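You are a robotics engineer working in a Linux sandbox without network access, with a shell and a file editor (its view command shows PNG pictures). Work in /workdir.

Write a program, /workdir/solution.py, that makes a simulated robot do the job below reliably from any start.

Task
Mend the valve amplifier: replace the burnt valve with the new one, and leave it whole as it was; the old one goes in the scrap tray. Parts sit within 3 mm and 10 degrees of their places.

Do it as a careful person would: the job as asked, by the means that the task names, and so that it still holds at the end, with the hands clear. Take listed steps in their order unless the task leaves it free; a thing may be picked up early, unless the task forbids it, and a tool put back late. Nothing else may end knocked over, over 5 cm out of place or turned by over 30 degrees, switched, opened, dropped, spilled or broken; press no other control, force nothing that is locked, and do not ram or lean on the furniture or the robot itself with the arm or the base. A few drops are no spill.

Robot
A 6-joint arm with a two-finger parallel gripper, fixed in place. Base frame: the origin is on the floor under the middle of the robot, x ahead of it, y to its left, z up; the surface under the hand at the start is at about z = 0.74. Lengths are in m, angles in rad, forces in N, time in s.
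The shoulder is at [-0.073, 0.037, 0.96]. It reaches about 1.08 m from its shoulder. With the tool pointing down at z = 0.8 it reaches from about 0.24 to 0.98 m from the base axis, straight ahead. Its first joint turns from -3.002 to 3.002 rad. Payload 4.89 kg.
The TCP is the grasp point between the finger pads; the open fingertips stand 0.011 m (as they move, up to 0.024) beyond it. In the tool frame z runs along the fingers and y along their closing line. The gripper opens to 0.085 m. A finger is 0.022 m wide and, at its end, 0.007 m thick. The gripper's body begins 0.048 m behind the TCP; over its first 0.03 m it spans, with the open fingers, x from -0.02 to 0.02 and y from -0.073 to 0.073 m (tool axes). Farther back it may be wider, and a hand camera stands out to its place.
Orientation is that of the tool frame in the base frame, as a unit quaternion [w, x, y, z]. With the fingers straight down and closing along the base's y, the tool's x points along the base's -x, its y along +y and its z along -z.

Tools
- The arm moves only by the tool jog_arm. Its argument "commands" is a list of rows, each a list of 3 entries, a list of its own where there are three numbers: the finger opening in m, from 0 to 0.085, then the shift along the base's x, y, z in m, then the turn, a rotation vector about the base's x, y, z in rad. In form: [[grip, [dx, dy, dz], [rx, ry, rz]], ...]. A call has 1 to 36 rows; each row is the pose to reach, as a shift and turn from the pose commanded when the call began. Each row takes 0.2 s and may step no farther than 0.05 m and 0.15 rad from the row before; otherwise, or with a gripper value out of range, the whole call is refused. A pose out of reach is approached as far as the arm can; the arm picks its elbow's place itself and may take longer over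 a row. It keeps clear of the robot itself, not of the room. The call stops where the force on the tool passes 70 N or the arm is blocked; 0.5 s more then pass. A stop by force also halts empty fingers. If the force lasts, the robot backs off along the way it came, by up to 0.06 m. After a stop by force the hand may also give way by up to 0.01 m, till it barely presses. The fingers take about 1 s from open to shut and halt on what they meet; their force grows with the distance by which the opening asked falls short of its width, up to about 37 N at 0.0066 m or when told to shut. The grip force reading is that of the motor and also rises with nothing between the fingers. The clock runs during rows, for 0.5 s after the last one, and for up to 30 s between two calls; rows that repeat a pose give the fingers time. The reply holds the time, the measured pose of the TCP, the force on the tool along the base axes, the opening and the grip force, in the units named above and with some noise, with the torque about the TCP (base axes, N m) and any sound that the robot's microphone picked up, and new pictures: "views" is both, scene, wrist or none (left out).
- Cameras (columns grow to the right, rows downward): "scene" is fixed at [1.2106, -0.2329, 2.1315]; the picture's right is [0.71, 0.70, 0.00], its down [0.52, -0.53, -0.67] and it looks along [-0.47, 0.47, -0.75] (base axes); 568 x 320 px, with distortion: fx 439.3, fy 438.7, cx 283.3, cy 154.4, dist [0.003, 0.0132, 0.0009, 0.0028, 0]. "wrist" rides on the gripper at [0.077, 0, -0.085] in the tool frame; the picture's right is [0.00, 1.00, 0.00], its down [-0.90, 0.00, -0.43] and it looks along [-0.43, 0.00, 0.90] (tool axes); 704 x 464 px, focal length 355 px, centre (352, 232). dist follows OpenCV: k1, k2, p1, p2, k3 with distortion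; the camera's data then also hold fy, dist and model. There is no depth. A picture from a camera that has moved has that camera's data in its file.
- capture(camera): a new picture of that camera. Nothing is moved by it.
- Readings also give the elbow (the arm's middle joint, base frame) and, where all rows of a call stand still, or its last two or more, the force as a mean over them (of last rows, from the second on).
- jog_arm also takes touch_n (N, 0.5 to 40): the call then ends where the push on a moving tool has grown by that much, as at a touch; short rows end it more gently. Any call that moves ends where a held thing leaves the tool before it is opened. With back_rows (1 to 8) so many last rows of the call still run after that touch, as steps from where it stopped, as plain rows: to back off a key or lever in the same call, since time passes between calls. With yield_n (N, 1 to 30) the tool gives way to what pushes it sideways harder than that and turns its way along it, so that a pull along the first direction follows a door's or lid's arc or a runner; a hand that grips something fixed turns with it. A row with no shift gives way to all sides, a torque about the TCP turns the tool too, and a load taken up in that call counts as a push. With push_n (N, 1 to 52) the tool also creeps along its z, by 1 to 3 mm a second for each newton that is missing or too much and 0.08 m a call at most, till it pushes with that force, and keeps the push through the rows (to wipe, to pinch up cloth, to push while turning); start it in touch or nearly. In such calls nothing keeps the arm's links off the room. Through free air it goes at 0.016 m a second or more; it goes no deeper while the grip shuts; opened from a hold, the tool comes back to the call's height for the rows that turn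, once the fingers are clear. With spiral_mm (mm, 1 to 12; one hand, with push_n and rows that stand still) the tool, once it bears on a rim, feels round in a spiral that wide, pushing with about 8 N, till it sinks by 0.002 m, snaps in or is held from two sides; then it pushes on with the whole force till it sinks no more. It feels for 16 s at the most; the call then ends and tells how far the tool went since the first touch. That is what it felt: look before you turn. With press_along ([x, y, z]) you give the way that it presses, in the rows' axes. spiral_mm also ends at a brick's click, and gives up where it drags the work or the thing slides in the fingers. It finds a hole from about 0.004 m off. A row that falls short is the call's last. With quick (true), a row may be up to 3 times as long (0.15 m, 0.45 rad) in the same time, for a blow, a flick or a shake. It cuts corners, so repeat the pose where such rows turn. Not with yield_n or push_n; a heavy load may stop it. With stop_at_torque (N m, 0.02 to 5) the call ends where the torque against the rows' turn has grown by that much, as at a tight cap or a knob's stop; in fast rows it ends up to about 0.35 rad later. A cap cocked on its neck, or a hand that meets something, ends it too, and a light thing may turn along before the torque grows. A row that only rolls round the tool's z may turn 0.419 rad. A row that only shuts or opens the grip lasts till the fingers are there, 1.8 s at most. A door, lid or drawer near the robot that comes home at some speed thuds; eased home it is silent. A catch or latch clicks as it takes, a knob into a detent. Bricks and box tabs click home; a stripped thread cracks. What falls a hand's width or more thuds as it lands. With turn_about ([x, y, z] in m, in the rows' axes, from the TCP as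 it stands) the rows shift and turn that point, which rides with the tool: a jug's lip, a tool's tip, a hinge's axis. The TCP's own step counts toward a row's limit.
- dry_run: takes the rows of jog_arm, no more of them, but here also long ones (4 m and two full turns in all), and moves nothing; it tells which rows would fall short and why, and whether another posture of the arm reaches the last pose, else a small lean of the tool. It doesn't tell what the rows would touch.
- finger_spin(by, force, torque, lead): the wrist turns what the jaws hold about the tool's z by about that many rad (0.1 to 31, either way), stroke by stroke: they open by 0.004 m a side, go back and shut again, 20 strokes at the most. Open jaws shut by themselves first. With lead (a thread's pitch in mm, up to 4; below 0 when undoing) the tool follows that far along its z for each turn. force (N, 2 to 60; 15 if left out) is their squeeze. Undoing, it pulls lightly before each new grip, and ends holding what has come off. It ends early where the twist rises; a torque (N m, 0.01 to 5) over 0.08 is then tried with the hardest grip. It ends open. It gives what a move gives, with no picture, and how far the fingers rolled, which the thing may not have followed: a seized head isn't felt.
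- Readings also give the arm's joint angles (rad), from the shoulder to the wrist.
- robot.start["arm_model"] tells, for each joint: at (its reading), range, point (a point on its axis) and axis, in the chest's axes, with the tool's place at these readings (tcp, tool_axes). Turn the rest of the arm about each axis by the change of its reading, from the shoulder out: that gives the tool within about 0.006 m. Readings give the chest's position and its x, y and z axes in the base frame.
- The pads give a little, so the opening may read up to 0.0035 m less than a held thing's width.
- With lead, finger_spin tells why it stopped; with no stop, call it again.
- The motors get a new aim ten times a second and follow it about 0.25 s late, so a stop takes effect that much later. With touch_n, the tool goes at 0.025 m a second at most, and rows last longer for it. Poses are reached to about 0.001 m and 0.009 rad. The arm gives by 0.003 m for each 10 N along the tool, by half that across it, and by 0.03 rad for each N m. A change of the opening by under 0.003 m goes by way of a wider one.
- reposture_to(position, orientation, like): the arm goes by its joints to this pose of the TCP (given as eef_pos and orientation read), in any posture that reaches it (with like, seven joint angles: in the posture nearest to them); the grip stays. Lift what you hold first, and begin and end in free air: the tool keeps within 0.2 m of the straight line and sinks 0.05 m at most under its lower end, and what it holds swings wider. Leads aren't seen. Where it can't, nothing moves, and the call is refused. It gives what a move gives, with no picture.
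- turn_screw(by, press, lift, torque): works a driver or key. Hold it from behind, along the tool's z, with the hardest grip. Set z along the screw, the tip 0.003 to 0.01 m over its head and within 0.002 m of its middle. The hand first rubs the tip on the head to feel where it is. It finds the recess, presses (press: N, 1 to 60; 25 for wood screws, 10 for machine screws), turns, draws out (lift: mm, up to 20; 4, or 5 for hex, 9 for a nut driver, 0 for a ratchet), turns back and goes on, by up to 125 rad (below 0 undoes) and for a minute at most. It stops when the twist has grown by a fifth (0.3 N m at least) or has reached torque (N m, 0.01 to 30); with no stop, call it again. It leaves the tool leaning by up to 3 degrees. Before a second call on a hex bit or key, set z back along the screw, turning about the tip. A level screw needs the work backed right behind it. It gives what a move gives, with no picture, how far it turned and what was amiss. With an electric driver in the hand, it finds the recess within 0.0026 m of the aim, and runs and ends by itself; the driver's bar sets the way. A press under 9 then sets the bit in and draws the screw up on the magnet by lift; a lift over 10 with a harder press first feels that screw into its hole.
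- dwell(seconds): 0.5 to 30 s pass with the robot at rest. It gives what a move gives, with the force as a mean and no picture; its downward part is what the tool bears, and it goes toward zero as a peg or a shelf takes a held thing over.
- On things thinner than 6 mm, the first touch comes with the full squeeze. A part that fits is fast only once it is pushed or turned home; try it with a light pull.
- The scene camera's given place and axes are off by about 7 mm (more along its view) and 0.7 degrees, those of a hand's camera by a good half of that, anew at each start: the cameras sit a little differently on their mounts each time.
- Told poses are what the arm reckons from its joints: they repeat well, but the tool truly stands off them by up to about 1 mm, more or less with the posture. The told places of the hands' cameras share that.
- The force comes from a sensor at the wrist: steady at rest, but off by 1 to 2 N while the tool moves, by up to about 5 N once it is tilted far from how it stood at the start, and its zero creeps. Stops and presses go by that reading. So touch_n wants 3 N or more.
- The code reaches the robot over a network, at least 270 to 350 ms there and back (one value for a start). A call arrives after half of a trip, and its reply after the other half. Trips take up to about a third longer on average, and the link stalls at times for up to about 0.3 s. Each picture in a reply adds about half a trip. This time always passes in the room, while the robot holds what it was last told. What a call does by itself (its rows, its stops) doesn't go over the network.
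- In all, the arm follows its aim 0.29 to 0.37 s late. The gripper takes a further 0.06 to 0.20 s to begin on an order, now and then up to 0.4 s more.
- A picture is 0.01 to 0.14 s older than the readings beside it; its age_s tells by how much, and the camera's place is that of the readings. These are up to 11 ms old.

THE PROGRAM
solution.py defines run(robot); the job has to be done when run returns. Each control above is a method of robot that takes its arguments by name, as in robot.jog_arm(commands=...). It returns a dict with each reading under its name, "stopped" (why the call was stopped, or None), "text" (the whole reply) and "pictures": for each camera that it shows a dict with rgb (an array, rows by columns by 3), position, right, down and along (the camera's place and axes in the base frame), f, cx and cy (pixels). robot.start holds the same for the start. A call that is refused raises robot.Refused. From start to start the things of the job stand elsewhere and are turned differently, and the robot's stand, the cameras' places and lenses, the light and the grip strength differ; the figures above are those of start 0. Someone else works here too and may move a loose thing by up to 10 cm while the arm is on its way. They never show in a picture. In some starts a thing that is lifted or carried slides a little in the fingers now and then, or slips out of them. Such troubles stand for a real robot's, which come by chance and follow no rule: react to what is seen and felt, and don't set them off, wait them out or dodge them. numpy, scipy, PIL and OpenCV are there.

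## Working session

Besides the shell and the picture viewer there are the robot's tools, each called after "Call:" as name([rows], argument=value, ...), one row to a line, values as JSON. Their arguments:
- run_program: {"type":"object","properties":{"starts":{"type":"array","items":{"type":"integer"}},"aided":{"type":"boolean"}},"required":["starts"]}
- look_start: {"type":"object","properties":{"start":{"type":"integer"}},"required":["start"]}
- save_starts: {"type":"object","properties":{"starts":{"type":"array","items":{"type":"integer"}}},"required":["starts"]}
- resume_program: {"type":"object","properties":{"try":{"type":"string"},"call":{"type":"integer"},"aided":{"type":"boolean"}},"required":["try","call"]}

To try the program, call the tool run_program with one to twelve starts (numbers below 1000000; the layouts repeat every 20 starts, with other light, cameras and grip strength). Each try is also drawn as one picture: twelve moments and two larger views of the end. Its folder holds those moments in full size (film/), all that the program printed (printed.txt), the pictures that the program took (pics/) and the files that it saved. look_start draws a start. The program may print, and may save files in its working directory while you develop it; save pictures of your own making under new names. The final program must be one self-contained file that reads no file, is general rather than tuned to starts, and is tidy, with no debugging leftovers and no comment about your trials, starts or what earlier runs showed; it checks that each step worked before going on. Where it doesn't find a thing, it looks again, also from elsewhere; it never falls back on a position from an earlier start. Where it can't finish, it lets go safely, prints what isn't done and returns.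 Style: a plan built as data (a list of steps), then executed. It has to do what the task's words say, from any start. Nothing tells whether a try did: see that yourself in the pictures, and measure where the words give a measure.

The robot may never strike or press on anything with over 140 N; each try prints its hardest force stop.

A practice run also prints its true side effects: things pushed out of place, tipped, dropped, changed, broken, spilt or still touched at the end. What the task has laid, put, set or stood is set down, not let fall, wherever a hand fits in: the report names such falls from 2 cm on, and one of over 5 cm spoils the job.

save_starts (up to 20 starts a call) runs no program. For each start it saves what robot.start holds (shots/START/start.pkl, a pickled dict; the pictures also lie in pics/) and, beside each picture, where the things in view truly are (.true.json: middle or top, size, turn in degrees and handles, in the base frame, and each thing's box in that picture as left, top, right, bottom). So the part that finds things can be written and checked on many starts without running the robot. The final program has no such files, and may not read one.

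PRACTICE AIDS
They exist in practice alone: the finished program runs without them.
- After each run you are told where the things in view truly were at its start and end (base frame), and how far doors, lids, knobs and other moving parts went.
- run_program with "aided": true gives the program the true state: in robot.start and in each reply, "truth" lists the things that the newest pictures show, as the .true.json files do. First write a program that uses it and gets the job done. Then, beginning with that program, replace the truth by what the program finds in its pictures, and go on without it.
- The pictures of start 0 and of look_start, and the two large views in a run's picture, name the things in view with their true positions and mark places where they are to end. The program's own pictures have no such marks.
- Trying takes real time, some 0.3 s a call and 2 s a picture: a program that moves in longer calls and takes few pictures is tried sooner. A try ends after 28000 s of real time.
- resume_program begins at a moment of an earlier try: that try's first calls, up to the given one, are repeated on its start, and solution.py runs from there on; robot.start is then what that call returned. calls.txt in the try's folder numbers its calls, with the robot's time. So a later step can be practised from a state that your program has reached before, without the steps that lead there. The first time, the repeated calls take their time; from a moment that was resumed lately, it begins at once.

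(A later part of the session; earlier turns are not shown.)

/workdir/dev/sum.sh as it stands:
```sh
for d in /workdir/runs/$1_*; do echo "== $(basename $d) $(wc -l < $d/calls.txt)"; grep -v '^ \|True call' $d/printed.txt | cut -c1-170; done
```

Call:
run_program(starts=[100,103,106,107,109,110,112,114,116,118,119,101], aided=true)

```text
start 100: the program ran to its end; ended at 446 s after 189 calls; force stops 0; side effects: none; picture: runs/014_start100/film.png
truly, at the start (base frame, m): valve middle [0.472, 0.57, 0.832], turned 0.0 degrees; valve middle [0.53, 0.57, 0.832], turned 0.0 degrees; valve middle [0.479, 0.462, 0.786], turned 72.0 degrees; valve cage middle [0.53, 0.57, 0.854], turned 0.0 degrees; burnt valve middle [0.588, 0.57, 0.832], turned 0.0 degrees; scrap top [0.68, 0.43, 0.744], turned 0.0 degrees; valve stand middle [0.36, 0.44, 0.752], turned 0.0 degrees; amplifier chassis middle [0.53, 0.603, 0.799], turned 0.0 degrees; leaflet middle [0.474, 0.811, 0.873], turned -2.0 degrees; scrap tray middle [0.68, 0.43, 0.756], turned 0.0 degrees
truly, at the end (base frame, m): valve middle [0.472, 0.57, 0.832], turned 0.0 degrees; valve middle [0.53, 0.57, 0.832], turned 0.0 degrees; valve middle [0.588, 0.57, 0.832], turned 0.0 degrees; valve cage middle [0.095, 0.429, 0.768], turned 1.0 degrees; burnt valve middle [0.668, 0.42, 0.759], turned -87.0 degrees; scrap top [0.68, 0.43, 0.744], turned 0.0 degrees; valve stand middle [0.36, 0.44, 0.752], turned 0.0 degrees; leaflet middle [0.474, 0.811, 0.873], turned -2.0 degrees; amplifier chassis middle [0.53, 0.603, 0.799], turned 0.0 degrees; orange power lead middle [0.11, 0.752, 0.742]

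start 103: the program ran to its end; ended at 299 s after 126 calls; force stops 0; side effects: none; picture: runs/014_start103/film.png
truly, at the start (base frame, m): valve middle [0.522, 0.57, 0.832], turned 0.0 degrees; valve middle [0.58, 0.57, 0.832], turned 0.0 degrees; valve middle [0.536, 0.48, 0.786], turned 177.0 degrees; valve cage middle [0.58, 0.57, 0.854], turned 0.0 degrees; burnt valve middle [0.638, 0.57, 0.832], turned 0.0 degrees; scrap top [0.73, 0.43, 0.744], turned 0.0 degrees; orange power lead middle [0.16, 0.752, 0.742]; valve stand middle [0.41, 0.44, 0.752], turned 0.0 degrees; blue power lead middle [0.09, 0.722, 0.742]; amplifier chassis middle [0.58, 0.603, 0.799], turned 0.0 degrees; green power plug middle [0.037, 0.78, 0.745], turned 0.0 degrees; blue power plug middle [0.107, 0.84, 0.745], turned 0.0 degrees; blue power plug middle [0.073, 0.84, 0.745], turned 0.0 degrees; orange power plug middle [0.177, 0.9, 0.745], turned 0.0 degrees
truly, at the end (base frame, m): valve middle [0.522, 0.57, 0.832], turned 0.0 degrees; valve middle [0.58, 0.57, 0.832], turned 0.0 degrees; valve middle [0.638, 0.57, 0.832], turned 1.0 degrees; valve cage middle [0.58, 0.57, 0.854], turned 0.0 degrees; burnt valve middle [0.743, 0.43, 0.759], turned 91.0 degrees; scrap top [0.73, 0.43, 0.744], turned 0.0 degrees; scrap tray middle [0.73, 0.43, 0.756], turned 0.0 degrees; amplifier chassis middle [0.58, 0.603, 0.799], turned 0.0 degrees; valve stand middle [0.41, 0.44, 0.752], turned 0.0 degrees

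start 106: the program ran to its end; ended at 331 s after 137 calls; force stops 0; side effects: none; picture: runs/014_start106/film.png
truly, at the start (base frame, m): valve middle [0.422, 0.52, 0.832], turned 0.0 degrees; valve middle [0.48, 0.52, 0.832], turned 0.0 degrees; valve middle [0.228, 0.379, 0.786], turned -123.0 degrees; valve cage middle [0.48, 0.52, 0.854], turned 0.0 degrees; burnt valve middle [0.538, 0.52, 0.832], turned 0.0 degrees; scrap top [0.63, 0.38, 0.744], turned 0.0 degrees; scrap tray middle [0.63, 0.38, 0.756], turned 0.0 degrees
truly, at the end (base frame, m): valve middle [0.422, 0.52, 0.832], turned 0.0 degrees; valve middle [0.48, 0.52, 0.832], turned 0.0 degrees; valve middle [0.538, 0.52, 0.832], turned 0.0 degrees; valve cage middle [0.48, 0.52, 0.854], turned 0.0 degrees; burnt valve middle [0.617, 0.373, 0.759], turned -87.0 degrees; scrap top [0.63, 0.38, 0.744], turned 0.0 degrees; scrap tray middle [0.63, 0.38, 0.756], turned 0.0 degrees; amplifier chassis middle [0.48, 0.553, 0.799], turned 0.0 degrees; valve stand middle [0.31, 0.39, 0.752], turned 0.0 degrees

start 107: the program ran to its end; ended at 316 s after 130 calls; force stops 0; side effects: none; picture: runs/014_start107/film.png
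truly, at the start (base frame, m): valve middle [0.422, 0.47, 0.832], turned 0.0 degrees; valve middle [0.48, 0.47, 0.832], turned 0.0 degrees; valve middle [0.506, 0.365, 0.786], turned 44.0 degrees; valve cage middle [0.48, 0.47, 0.854], turned 0.0 degrees; burnt valve middle [0.538, 0.47, 0.832], turned 0.0 degrees; scrap top [0.63, 0.33, 0.744], turned 0.0 degrees; valve stand middle [0.31, 0.34, 0.752], turned 0.0 degrees; amplifier chassis middle [0.48, 0.504, 0.799], turned 0.0 degrees; orange power lead middle [0.06, 0.652, 0.742]; blue power lead middle [-0.01, 0.622, 0.742]; leaflet middle [0.395, 0.74, 0.873], turned 5.0 degrees
truly, at the end (base frame, m): valve middle [0.422, 0.47, 0.832], turned 0.0 degrees; valve middle [0.48, 0.47, 0.832], turned 0.0 degrees; valve middle [0.538, 0.47, 0.832], turned 0.0 degrees; valve cage middle [0.48, 0.47, 0.854], turned 0.0 degrees; burnt valve middle [0.618, 0.342, 0.759], turned 78.0 degrees; scrap top [0.63, 0.33, 0.744], turned 0.0 degrees; scrap tray middle [0.63, 0.33, 0.756], turned 0.0 degrees; amplifier chassis middle [0.48, 0.504, 0.799], turned 0.0 degrees; valve stand middle [0.31, 0.34, 0.752], turned 0.0 degrees

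start 109: the program ran to its end; ended at 350 s after 138 calls; force stops 0; side effects: none; picture: runs/014_start109/film.png
truly, at the start (base frame, m): valve middle [0.522, 0.62, 0.832], turned 0.0 degrees; valve middle [0.58, 0.62, 0.832], turned 0.0 degrees; valve middle [0.488, 0.473, 0.786], turned 143.0 degrees; valve cage middle [0.58, 0.62, 0.854], turned 0.0 degrees; burnt valve middle [0.638, 0.62, 0.832], turned 0.0 degrees; scrap top [0.73, 0.48, 0.744], turned 0.0 degrees; blue power lead middle [0.09, 0.772, 0.742]
truly, at the end (base frame, m): valve middle [0.522, 0.62, 0.832], turned 0.0 degrees; valve middle [0.58, 0.62, 0.832], turned 0.0 degrees; valve middle [0.638, 0.62, 0.832], turned 0.0 degrees; valve cage middle [0.58, 0.62, 0.854], turned 0.0 degrees; burnt valve middle [0.742, 0.488, 0.759], turned 92.0 degrees; scrap top [0.73, 0.48, 0.744], turned 0.0 degrees; scrap tray middle [0.73, 0.48, 0.756], turned 0.0 degrees; amplifier chassis middle [0.58, 0.653, 0.799], turned 0.0 degrees; valve stand middle [0.41, 0.49, 0.752], turned 0.0 degrees

start 110: the program ran to its end; ended at 311 s after 131 calls; force stops 0; side effects: none; picture: runs/014_start110/film.png
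truly, at the start (base frame, m): valve middle [0.472, 0.57, 0.832], turned 0.0 degrees; valve middle [0.53, 0.57, 0.832], turned 0.0 degrees; valve middle [0.248, 0.532, 0.786], turned -142.0 degrees; valve cage middle [0.53, 0.57, 0.854], turned 0.0 degrees; burnt valve middle [0.588, 0.57, 0.832], turned 0.0 degrees; scrap top [0.549, 0.444, 0.744], turned 8.0 degrees; valve stand middle [0.36, 0.44, 0.752], turned 0.0 degrees; scrap tray middle [0.549, 0.444, 0.756], turned 8.0 degrees
truly, at the end (base frame, m): valve middle [0.472, 0.57, 0.832], turned 0.0 degrees; valve middle [0.53, 0.57, 0.832], turned 0.0 degrees; valve middle [0.588, 0.57, 0.832], turned 0.0 degrees; valve cage middle [0.53, 0.57, 0.854], turned 0.0 degrees; burnt valve middle [0.563, 0.445, 0.759], turned 99.0 degrees; scrap top [0.549, 0.444, 0.744], turned 8.0 degrees; scrap tray middle [0.549, 0.444, 0.756], turned 8.0 degrees; amplifier chassis middle [0.53, 0.603, 0.799], turned 0.0 degrees; valve stand middle [0.36, 0.44, 0.752], turned 0.0 degrees

start 112: the program ran to its end; ended at 349 s after 145 calls; force stops 0; side effects: none; picture: runs/014_start112/film.png
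truly, at the start (base frame, m): valve middle [0.372, 0.67, 0.832], turned 0.0 degrees; valve middle [0.43, 0.67, 0.832], turned 0.0 degrees; valve middle [0.416, 0.524, 0.786], turned -143.0 degrees; valve cage middle [0.43, 0.67, 0.854], turned 0.0 degrees; burnt valve middle [0.488, 0.67, 0.832], turned 0.0 degrees; scrap top [0.58, 0.53, 0.744], turned 0.0 degrees; valve stand middle [0.26, 0.54, 0.752], turned 0.0 degrees
truly, at the end (base frame, m): valve middle [0.372, 0.67, 0.832], turned 0.0 degrees; valve middle [0.43, 0.67, 0.832], turned 0.0 degrees; valve middle [0.488, 0.67, 0.832], turned 0.0 degrees; valve cage middle [0.43, 0.67, 0.854], turned 0.0 degrees; burnt valve middle [0.568, 0.538, 0.759], turned 78.0 degrees; scrap top [0.58, 0.53, 0.744], turned 0.0 degrees; scrap tray middle [0.58, 0.53, 0.756], turned 0.0 degrees; amplifier chassis middle [0.43, 0.703, 0.799], turned 0.0 degrees; valve stand middle [0.26, 0.54, 0.752], turned 0.0 degrees

start 114: the program ran to its end; ended at 316 s after 129 calls; force stops 0; side effects: none; picture: runs/014_start114/film.png
truly, at the start (base frame, m): valve middle [0.422, 0.67, 0.832], turned 0.0 degrees; valve middle [0.48, 0.67, 0.832], turned 0.0 degrees; valve middle [0.459, 0.561, 0.786], turned 79.0 degrees; valve cage middle [0.48, 0.67, 0.854], turned 0.0 degrees; burnt valve middle [0.538, 0.67, 0.832], turned 0.0 degrees; scrap top [0.63, 0.53, 0.744], turned 0.0 degrees; valve stand middle [0.31, 0.54, 0.752], turned 0.0 degrees; scrap tray middle [0.63, 0.53, 0.756], turned 0.0 degrees
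truly, at the end (base frame, m): valve middle [0.422, 0.67, 0.832], turned 0.0 degrees; valve middle [0.48, 0.67, 0.832], turned 0.0 degrees; valve middle [0.538, 0.67, 0.832], turned 0.0 degrees; valve cage middle [0.48, 0.67, 0.854], turned 0.0 degrees; burnt valve middle [0.618, 0.522, 0.759], turned -88.0 degrees; scrap top [0.63, 0.53, 0.744], turned 0.0 degrees; scrap tray middle [0.63, 0.53, 0.756], turned 0.0 degrees; amplifier chassis middle [0.48, 0.703, 0.799], turned 0.0 degrees; valve stand middle [0.31, 0.54, 0.752], turned 0.0 degrees

start 116: the program ran to its end; ended at 320 s after 131 calls; force stops 0; side effects: none; picture: runs/014_start116/film.png
truly, at the start (base frame, m): valve middle [0.522, 0.67, 0.832], turned 0.0 degrees; valve middle [0.58, 0.67, 0.832], turned 0.0 degrees; valve middle [0.283, 0.6, 0.786], turned -38.0 degrees; valve cage middle [0.58, 0.67, 0.854], turned 0.0 degrees; burnt valve middle [0.638, 0.67, 0.832], turned 0.0 degrees; scrap top [0.59, 0.523, 0.744], turned -96.0 degrees
truly, at the end (base frame, m): valve middle [0.522, 0.67, 0.832], turned 0.0 degrees; valve middle [0.58, 0.67, 0.832], turned 0.0 degrees; valve middle [0.638, 0.67, 0.832], turned 0.0 degrees; valve cage middle [0.58, 0.67, 0.854], turned 0.0 degrees; burnt valve middle [0.582, 0.538, 0.759], turned 177.0 degrees; scrap top [0.59, 0.523, 0.744], turned -96.0 degrees; scrap tray middle [0.59, 0.523, 0.756], turned -96.0 degrees; amplifier chassis middle [0.58, 0.703, 0.799], turned 0.0 degrees; valve stand middle [0.41, 0.54, 0.752], turned 0.0 degrees

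start 118: the program ran to its end; ended at 885 s after 328 calls; force stops 0; side effects: none; picture: runs/014_start118/film.png
truly, at the start (base frame, m): valve middle [0.372, 0.62, 0.832], turned 0.0 degrees; valve middle [0.43, 0.62, 0.832], turned 0.0 degrees; valve middle [0.172, 0.525, 0.786], turned -61.0 degrees; valve cage middle [0.43, 0.62, 0.854], turned 0.0 degrees; burnt valve middle [0.488, 0.62, 0.832], turned 0.0 degrees; scrap top [0.58, 0.48, 0.744], turned 0.0 degrees
truly, at the end (base frame, m): valve middle [0.372, 0.62, 0.832], turned 0.0 degrees; valve middle [0.43, 0.62, 0.832], turned 0.0 degrees; valve middle [0.268, 0.441, 0.771], turned -162.0 degrees; valve cage middle [-0.109, 0.54, 0.798], turned 0.0 degrees; burnt valve middle [0.568, 0.48, 0.759], turned -87.0 degrees; scrap top [0.58, 0.48, 0.744], turned 0.0 degrees; amplifier chassis middle [0.43, 0.653, 0.799], turned 0.0 degrees; valve stand middle [0.26, 0.49, 0.752], turned 0.0 degrees; scrap tray middle [0.58, 0.48, 0.756], turned 0.0 degrees; leaflet middle [0.416, 0.889, 0.873], turned 9.0 degrees

start 119: the program ran to its end; ended at 325 s after 133 calls; force stops 0; side effects: none; picture: runs/014_start119/film.png
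truly, at the start (base frame, m): valve middle [0.522, 0.62, 0.832], turned 0.0 degrees; valve middle [0.58, 0.62, 0.832], turned 0.0 degrees; valve middle [0.499, 0.51, 0.786], turned 124.0 degrees; valve cage middle [0.58, 0.62, 0.854], turned 0.0 degrees; burnt valve middle [0.638, 0.62, 0.832], turned 0.0 degrees; scrap top [0.73, 0.48, 0.744], turned 0.0 degrees; valve stand middle [0.41, 0.49, 0.752], turned 0.0 degrees
truly, at the end (base frame, m): valve middle [0.522, 0.62, 0.832], turned 0.0 degrees; valve middle [0.58, 0.62, 0.832], turned 0.0 degrees; valve middle [0.638, 0.62, 0.832], turned 0.0 degrees; valve cage middle [0.58, 0.62, 0.854], turned 0.0 degrees; burnt valve middle [0.742, 0.489, 0.759], turned 92.0 degrees; scrap top [0.73, 0.48, 0.744], turned 0.0 degrees; scrap tray middle [0.73, 0.48, 0.756], turned 0.0 degrees; amplifier chassis middle [0.58, 0.654, 0.799], turned 0.0 degrees; valve stand middle [0.41, 0.49, 0.752], turned 0.0 degrees

start 101: the program ran to its end; ended at 440 s after 175 calls; force stops 0; side effects: none; picture: runs/014_start101/film.png
truly, at the start (base frame, m): valve middle [0.372, 0.47, 0.832], turned 0.0 degrees; valve middle [0.43, 0.47, 0.832], turned 0.0 degrees; valve middle [0.379, 0.292, 0.755], turned 49.0 degrees; valve cage middle [0.43, 0.47, 0.854], turned 0.0 degrees; burnt valve middle [0.488, 0.47, 0.832], turned 0.0 degrees; scrap top [0.58, 0.33, 0.744], turned 0.0 degrees; orange power lead middle [0.01, 0.652, 0.742]; blue power lead middle [-0.06, 0.622, 0.742]; orange power plug middle [0.027, 0.8, 0.745], turned 0.0 degrees; orange power plug middle [-0.007, 0.8, 0.745], turned 0.0 degrees; amplifier chassis middle [0.43, 0.503, 0.799], turned 0.0 degrees; valve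 stand middle [0.292, 0.349, 0.752], turned 32.0 degrees
truly, at the end (base frame, m): valve middle [0.372, 0.47, 0.832], turned 0.0 degrees; valve middle [0.43, 0.47, 0.832], turned 0.0 degrees; valve middle [0.488, 0.47, 0.832], turned 1.0 degrees; valve cage middle [0.43, 0.47, 0.854], turned 0.0 degrees; burnt valve middle [0.568, 0.32, 0.759], turned -87.0 degrees; scrap top [0.58, 0.33, 0.744], turned 0.0 degrees; valve stand middle [0.291, 0.343, 0.752], turned 32.0 degrees; scrap tray middle [0.58, 0.33, 0.756], turned 0.0 degrees; amplifier chassis middle [0.43, 0.503, 0.799], turned 0.0 degrees
```

```bash
cd /workdir && sh dev/sum.sh 014; grep -n "STEP" runs/014_start100/printed.txt runs/014_start118/printed.txt
```

```text
== 014_start100 189
The new valve sits 0.6 mm and 0.6 degrees off.
Setback (put the cage back): the part slipped out of the fingers.
Setback (put the cage back): the hand has no room to take the cage.
Setback (put the cage back): the hand has no room to take the cage.
Setback (put the cage back): the part slipped out of the fingers.
Setback (put the cage back): the cage is not in sight.
Setback (put the cage back): the scrap tray is not in sight.
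STEP put the cage back False call 189
Not done: put the cage back; take the hand away.
== 014_start101 175
The new valve sits 0.1 mm and 0.6 degrees off.
The cage sits 0.2 mm and 0.6 degrees off.
Done.
== 014_start103 126
The new valve sits 0.1 mm and 0.4 degrees off.
The cage sits 0.3 mm and 0.4 degrees off.
Done.
== 014_start106 137
The new valve sits 0.3 mm and 0.4 degrees off.
The cage sits 0.2 mm and 0.2 degrees off.
Done.
== 014_start107 130
The new valve sits 0.2 mm and 0.7 degrees off.
The cage sits 0.3 mm and 0.1 degrees off.
Done.
== 014_start109 138
The new valve sits 0.1 mm and 0.1 degrees off.
The cage sits 0.1 mm and 0.6 degrees off.
Done.
== 014_start110 131
The new valve sits 0.2 mm and 1.0 degrees off.
The cage sits 0.4 mm and 0.3 degrees off.
Done.
== 014_start112 145
Setback (take the cage off): the part slipped out of the fingers.
The new valve sits 0.1 mm and 0.3 degrees off.
The cage sits 0.3 mm and 0.4 degrees off.
Done.
== 014_start114 129
The new valve sits 0.2 mm and 0.3 degrees off.
The cage sits 0.2 mm and 0.2 degrees off.
Done.
== 014_start116 131
The new valve sits 0.1 mm and 0.1 degrees off.
The cage sits 0.4 mm and 0.1 degrees off.
Done.
== 014_start118 328
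Setback (lay the burnt valve in the scrap tray): the part slipped out of the fingers.
Setback (lay the burnt valve in the scrap tray): the burnt valve is no longer where it was.
Setback (press the new valve home, stripe to the arrow): the new valve has shifted in the fingers.
Setback (press the new valve home, stripe to the arrow): the new valve has not stayed where it was put.
Setback (press the new valve home, stripe to the arrow): the new valve is not in sight.
Setback (press the new valve home, stripe to the arrow): the new valve is not in sight.
Setback (press the new valve home, stripe to the arrow): the new valve is not in sight.
Setback (press the new valve home, stripe to the arrow): the new valve is not in sight.
STEP press the new valve home, stripe to the arrow False call 328
Not done: press the new valve home, stripe to the arrow; put the cage back; take the hand away.
== 014_start119 133
The new valve sits 0.2 mm and 0.8 degrees off.
The cage sits 0.3 mm and 0.1 degrees off.
Done.
runs/014_start100/printed.txt:18:STEP find the amplifier True call 12
runs/014_start100/printed.txt:40:STEP find the new valve and the scrap tray True call 22
runs/014_start100/printed.txt:42:STEP stand the new valve ready True call 22
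runs/014_start100/printed.txt:73:STEP take the cage off True call 42
runs/014_start100/printed.txt:77:STEP tell which valve is burnt True call 44
runs/014_start100/printed.txt:122:STEP lay the burnt valve in the scrap tray True call 71
runs/014_start100/printed.txt:184:STEP press the new valve home, stripe to the arrow True call 105
runs/014_start100/printed.txt:367:STEP put the cage back False call 189
runs/014_start100/printed.txt:371:STEP let go safely True call 189
runs/014_start118/printed.txt:18:STEP find the amplifier True call 12
runs/014_start118/printed.txt:40:STEP find the new valve and the scrap tray True call 22
runs/014_start118/printed.txt:42:STEP stand the new valve ready True call 22
runs/014_start118/printed.txt:75:STEP take the cage off True call 43
runs/014_start118/printed.txt:79:STEP tell which valve is burnt True call 45
runs/014_start118/printed.txt:198:STEP lay the burnt valve in the scrap tray True call 106
runs/014_start118/printed.txt:590:STEP press the new valve home, stripe to the arrow False call 328
runs/014_start118/printed.txt:594:STEP let go safely True call 328
```

```bash
cd /workdir && sed -n 184,372p runs/014_start100/printed.txt | cut -c1-175 | awk '/jog/{ if ($0 ~ /w 0.04[12]/ && $0 !~ /heard|thud|touch/) next } {print}'
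```

```text
STEP press the new valve home, stripe to the arrow True call 105
 > right_cage 105
 > put_cage_back 105
  choose cage ([89.7, 488.4, 862.9, 90.0, -0.1, -0.0], [-0.0, -0.0, 122.5, 90.0, 0.0, 0.0]) 0.0
   pic 107 
  fit confirm cage 0.9 [90.0, 488.0, 740.4, -0.1, -0.0, 0.1] d [0.4, -0.3, 0.0, -0.1, -0.0, 0.1]
  fit confirm cage 0.9 [90.0, 488.0, 740.4, -0.1, -0.0, 0.1] d [0.4, -0.3, 0.0, -0.1, -0.0, 0.1]
   pic 110 
  fit confirm cage 0.89 [89.8, 488.0, 740.3, -0.1, -0.0, 0.1] d [-0.3, -0.0, -0.1, -0.0, 0.0, -0.0]
  fit confirm cage 0.89 [89.8, 488.0, 740.3, -0.1, -0.0, 0.1] d [-0.3, -0.0, -0.1, -0.0, 0.0, -0.0]
   jog 112 t 260.6 1  [90.3, 488.7, 862.7, 90.2, -0.1, -0.2] w 0.0221 33.0 F [-0.78, -0.17, 0.86]  
   jog 113 t 262.9 7  [90.4, 488.5, 887.3, 90.2, -0.1, -0.2] w 0.0221 33.2 F [-0.5, 0.1, -3.1]  
   jog 114 t 266.1 10  [90.2, 488.3, 1007.9, 90.2, -0.1, -0.2] w 0.0221 33.2 F [-0.2, 0.0, -3.0]  
   jog 115 t 268.6 24  [113.0, 503.2, 1008.4, 90.0, -0.1, -0.2] w 0.0 20.7 F [-0.4, 0.2, 0.4]  stopped in row 9: the held thing left th
Setback (put the cage back): the part slipped out of the fingers.
 > back_off 115
 > park_cage 117
 > survey 117
   pic 120 valve cage [0.096, 0.414, 0.768] 2.0 90
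   pic 122 
   pic 124 
  fit <genexpr> caged_amplifier 0.5 [530.5, 568.7, 740.4, 0.0, 0.0, 0.1] d [0.1, 0.2, 0.0, 0.0, 0.0, -0.0]
  fit <genexpr> open_amplifier 0.91 [530.6, 568.5, 740.4, 0.0, 0.0, 0.1] d [0.1, -0.0, 0.0, 0.0, 0.0, -0.1]
  search leaflet 21 [([470.7, 710.4, 738.5], 0.46), ([472.6, 717.9, 741.2], 0.45)] 0.4
  search stand 36 [([361.0, 437.6, 740.1], 0.68), ([361.0, 437.5, 740.1], 0.67)] 0.2
  search tray 96 [([710.7, 429.7, 740.0], 0.55), ([721.2, 429.5, 740.0], 0.5)] 0.4
  fit seek cage 0.01 [112.5, 501.5, 886.0, -0.1, -0.0, 1.2] d [0.0, -1.0, -0.0, 0.0, -0.0, 1.3]
  search cage 540 [([559.6, 694.0, 740.0], 0.25), ([566.2, 691.5, 740.0], 0.19)] 1.0
  search cage 648 [([97.5, 250.7, 767.4], 0.47), ([83.7, 468.9, 767.5], 0.36)] 1.2
  search cage 72 [([500.1, 620.4, 796.0], 0.24), ([500.5, 620.2, 796.0], 0.24)] 0.2
  search cage 144 [([625.2, 742.6, 823.4], 0.32), ([624.9, 744.3, 823.4], 0.3)] 0.3
   pic 126 
   pic 128 
  fit <genexpr> cage 0.07 [106.0, 511.3, 886.0, -0.2, -0.0, -2.0] d [-6.5, 8.8, 0.0, -0.0, -0.0, -1.9]
  fit <genexpr> cage 0.07 [104.9, 507.9, 886.6, -2.7, 1.8, -1.0] d [-7.6, 5.4, 0.6, -2.5, 1.8, -0.9]
   pic 132 
   pic 136 
  fit <genexpr> cage 0.19 [85.0, 253.5, 767.5, -89.8, 5.4, -5.4] d [-12.5, -0.1, 2.7, 0.0, 6.5, 0.0]
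  fit <genexpr> cage 0.27 [99.0, 245.0, 772.1, -91.4, 2.0, 2.5] d [1.6, -4.7, -5.7, -1.4, -0.7, 2.9]
   pic 140 
   pic 142 
  fit <genexpr> cage 0.43 [94.3, 471.9, 767.7, 89.8, 1.6, 1.6] d [10.9, 0.3, -1.5, -0.2, -5.9, 0.0]
  fit <genexpr> cage 0.55 [94.3, 470.7, 762.6, 86.4, 2.1, 1.0] d [10.8, -4.9, -0.3, -3.5, -5.9, -1.0]
  fit seek burnt_valve 0.75 [622.3, 416.6, 762.0, -71.6, 68.8, -67.2] d [0.2, 0.0, -0.1, -0.0, 0.2, 0.0]
 > right_cage 142
  choose cage None 0.0
Setback (put the cage back): the hand has no room to take the cage.
 > back_off 142
 > park_cage 142
 > survey 142
   pic 144 
   pic 146 
   pic 148 
  fit <genexpr> caged_amplifier 0.51 [530.4, 568.5, 740.4, 0.0, 0.0, 0.1] d [-0.0, 0.0, 0.0, 0.0, 0.0, -0.1]
  fit <genexpr> open_amplifier 0.92 [530.5, 568.3, 740.4, 0.0, 0.0, 0.1] d [0.0, -0.2, 0.0, 0.0, 0.0, -0.1]
  search leaflet 21 [([472.0, 708.0, 741.9], 0.47), ([470.9, 709.6, 739.0], 0.47)] 0.4
  search stand 36 [([360.8, 437.9, 740.1], 0.71), ([360.8, 437.9, 740.1], 0.71)] 0.2
  search tray 96 [([711.3, 429.5, 740.0], 0.57), ([652.4, 430.3, 740.0], 0.46)] 0.4
  fit seek cage 0.54 [95.3, 470.4, 767.8, 89.7, 1.4, 1.4] d [1.0, 0.0, 1.5, -0.1, -0.3, -0.0]
  search cage 576 [([573.2, 690.5, 740.0], 0.2), ([572.3, 691.1, 740.0], 0.18)] 1.1
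  search cage 504 [([95.0, 470.5, 767.5], 0.51), ([97.8, 250.7, 767.5], 0.47)] 0.9
  search cage 72 [([538.8, 616.9, 796.0], 0.25), ([500.0, 620.2, 796.0], 0.24)] 0.2
  search cage 144 [([624.9, 743.0, 823.4], 0.31), ([624.8, 743.1, 823.4], 0.31)] 0.3
   pic 150 
   pic 152 
  fit <genexpr> cage 0.41 [95.4, 472.0, 767.7, 89.8, 1.3, 1.3] d [0.4, 0.2, -1.5, -0.2, -0.1, -0.0]
  fit <genexpr> cage 0.53 [95.2, 471.1, 765.5, 87.8, 0.3, 2.2] d [0.2, -2.0, -0.6, -2.2, -0.2, 1.1]
  fit seek burnt_valve 0.74 [622.5, 416.5, 762.0, -71.7, 68.6, -67.1] d [0.3, -0.0, 0.0, 0.0, -0.1, 0.0]
 > right_cage 152
  choose cage None 0.0
Setback (put the cage back): the hand has no room to take the cage.
 > back_off 152
 > park_cage 152
 > survey 152
   pic 154 
   pic 156 
   pic 158 
  fit <genexpr> caged_amplifier 0.52 [530.2, 568.7, 740.4, 0.0, 0.0, 0.1] d [-0.2, 0.2, 0.0, 0.0, 0.0, -0.0]
  fit <genexpr> open_amplifier 0.91 [530.4, 568.5, 740.4, 0.0, 0.0, 0.1] d [-0.1, -0.0, 0.0, 0.0, 0.0, -0.1]
  search leaflet 21 [([470.4, 710.4, 738.5], 0.45), ([471.4, 709.0, 741.6], 0.43)] 0.3
  search stand 36 [([360.8, 438.2, 740.1], 0.75), ([360.8, 438.2, 740.1], 0.72)] 0.2
  search tray 96 [([710.8, 429.5, 740.0], 0.49), ([726.1, 429.2, 740.0], 0.41)] 0.3
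  fit seek cage 0.53 [95.0, 470.5, 767.7, 89.7, 1.5, 1.5] d [-0.4, 0.0, 1.5, -0.1, 0.2, 0.0]
  search cage 576 [([561.2, 695.3, 740.0], 0.21), ([562.1, 688.6, 740.0], 0.19)] 0.9
  search cage 648 [([97.8, 250.7, 767.4], 0.47), ([97.7, 250.7, 767.4], 0.46)] 0.9
  search cage 72 [([500.0, 619.6, 796.0], 0.24), ([499.7, 619.4, 796.0], 0.22)] 0.2
  search cage 144 [([624.4, 743.6, 823.4], 0.31), ([624.9, 742.7, 823.4], 0.3)] 0.2
   pic 160 
   pic 162 
  fit <genexpr> cage 0.42 [95.0, 471.8, 767.9, 89.6, 1.3, 1.4] d [-0.4, 0.2, 0.2, -0.2, 0.1, -0.0]
  fit <genexpr> cage 0.56 [94.7, 470.7, 761.0, 85.7, 0.6, 2.1] d [-0.7, -6.7, 1.2, -4.0, 0.1, 0.9]
  fit seek burnt_valve 0.77 [622.4, 416.4, 762.0, -71.8, 68.3, -66.8] d [0.4, 0.0, -0.1, 0.0, -0.4, -0.0]
 > right_cage 162
  choose cage ([97.8, 358.8, 787.1, 91.9, 5.5, -0.9], [0.0, 17.7, 113.6, 90.0, -80.2, 0.0]) 0.0
   pic 164 
  fit confirm cage 0.52 [95.7, 471.6, 760.9, 85.8, 0.3, 1.8] d [1.0, 0.0, -0.8, 0.0, -0.4, -0.0]
  fit confirm cage 0.56 [96.1, 471.5, 760.9, 85.8, 0.1, 1.7] d [1.4, 0.0, -0.8, 0.0, -0.6, 0.0]
   pic 167 
  fit confirm cage 0.64 [95.5, 471.7, 760.9, 85.8, 0.3, 1.9] d [-0.6, 0.0, -0.2, -0.0, 0.3, 0.0]
  fit confirm cage 0.57 [94.7, 471.8, 760.9, 85.8, 0.6, 2.2] d [-1.4, -0.0, -0.3, 0.0, 0.7, 0.0]
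   jog 169 t 398.3 1  [97.9, 359.8, 786.7, 91.5, 5.5, -0.9] w 0.0221 32.5 F [-0.94, -0.08, 0.7]  
   jog 170 t 401.1 24  [96.4, 402.7, 835.2, 91.1, -25.0, -1.1] w 0.0 24.4 F [1.0, 1.4, 0.2]  stopped in row 11: the held thing left t
Setback (put the cage back): the part slipped out of the fingers.
 > back_off 170
 > park_cage 172
 > survey 172
   pic 174 valve cage [0.095, 0.429, 0.768] 1.0 90
   pic 176 
   pic 178 
  fit <genexpr> caged_amplifier 0.49 [530.6, 568.5, 740.4, 0.0, 0.0, 0.1] d [0.2, 0.0, 0.0, 0.0, 0.0, -0.1]
  fit <genexpr> open_amplifier 0.93 [530.7, 568.2, 740.4, 0.0, 0.0, 0.1] d [0.3, -0.3, 0.0, 0.0, 0.0, -0.1]
  search leaflet 21 [([471.0, 709.8, 738.7], 0.42), ([471.9, 709.3, 741.5], 0.39)] 0.3
  search stand 36 [([361.0, 438.0, 740.1], 0.72), ([361.0, 438.0, 740.1], 0.72)] 0.2
  search tray 96 [([710.9, 429.3, 740.0], 0.47), ([665.7, 429.8, 740.0], 0.41)] 0.3
  fit seek cage 0.23 [93.1, 486.2, 756.0, 55.2, 1.0, 2.6] d [-2.3, 0.0, -0.3, -0.0, 1.3, -0.0]
  search cage 576 [([560.1, 693.3, 740.0], 0.22), ([562.3, 684.0, 740.0], 0.21)] 1.0
  search cage 720 [([93.3, 484.2, 767.4], 0.48), ([93.5, 484.2, 767.4], 0.48)] 1.1
  search cage 72 [([500.1, 619.6, 796.0], 0.26), ([499.7, 619.5, 796.0], 0.24)] 0.2
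  search cage 216 [([625.0, 743.1, 823.4], 0.31), ([624.9, 743.1, 823.4], 0.31)] 0.4
   pic 180 
   pic 182 
  fit <genexpr> cage 0.29 [95.3, 486.4, 755.8, 55.2, -0.5, 1.8] d [-0.2, -0.1, -0.4, -0.0, -0.4, -0.0]
  fit <genexpr> cage 0.39 [95.5, 485.0, 753.7, 52.4, 0.4, 0.5] d [-0.0, -2.7, -0.5, -2.9, -0.1, -1.5]
Setback (put the cage back): the cage is not in sight.
 > back_off 182
 > park_cage 182
 > survey 182
   pic 185 
   pic 187 
   pic 189 
  fit <genexpr> caged_amplifier 0.32 [531.1, 568.6, 740.4, 0.0, 0.0, 0.2] d [0.6, 0.2, 0.0, 0.0, 0.0, -0.0]
  fit <genexpr> open_amplifier 0.86 [531.3, 568.3, 740.4, 0.0, 0.0, 0.2] d [0.8, -0.2, 0.0, 0.0, 0.0, 0.0]
  search leaflet 21 [([520.7, 836.5, 741.6], 0.23), ([443.4, 848.1, 740.6], 0.21)] 0.4
  search stand 36 [([360.9, 438.0, 740.1], 0.86), ([360.9, 438.1, 740.1], 0.85)] 0.2
  search tray 72 [([708.3, 401.8, 740.0], 0.39), ([707.4, 430.3, 740.0], 0.39)] 0.3
Setback (put the cage back): the scrap tray is not in sight.
STEP put the cage back False call 189
 > back_off 189
 > park_cage 189
 > lay_valve_down 189
STEP let go safely True call 189
Not done: put the cage back; take the hand away.
```

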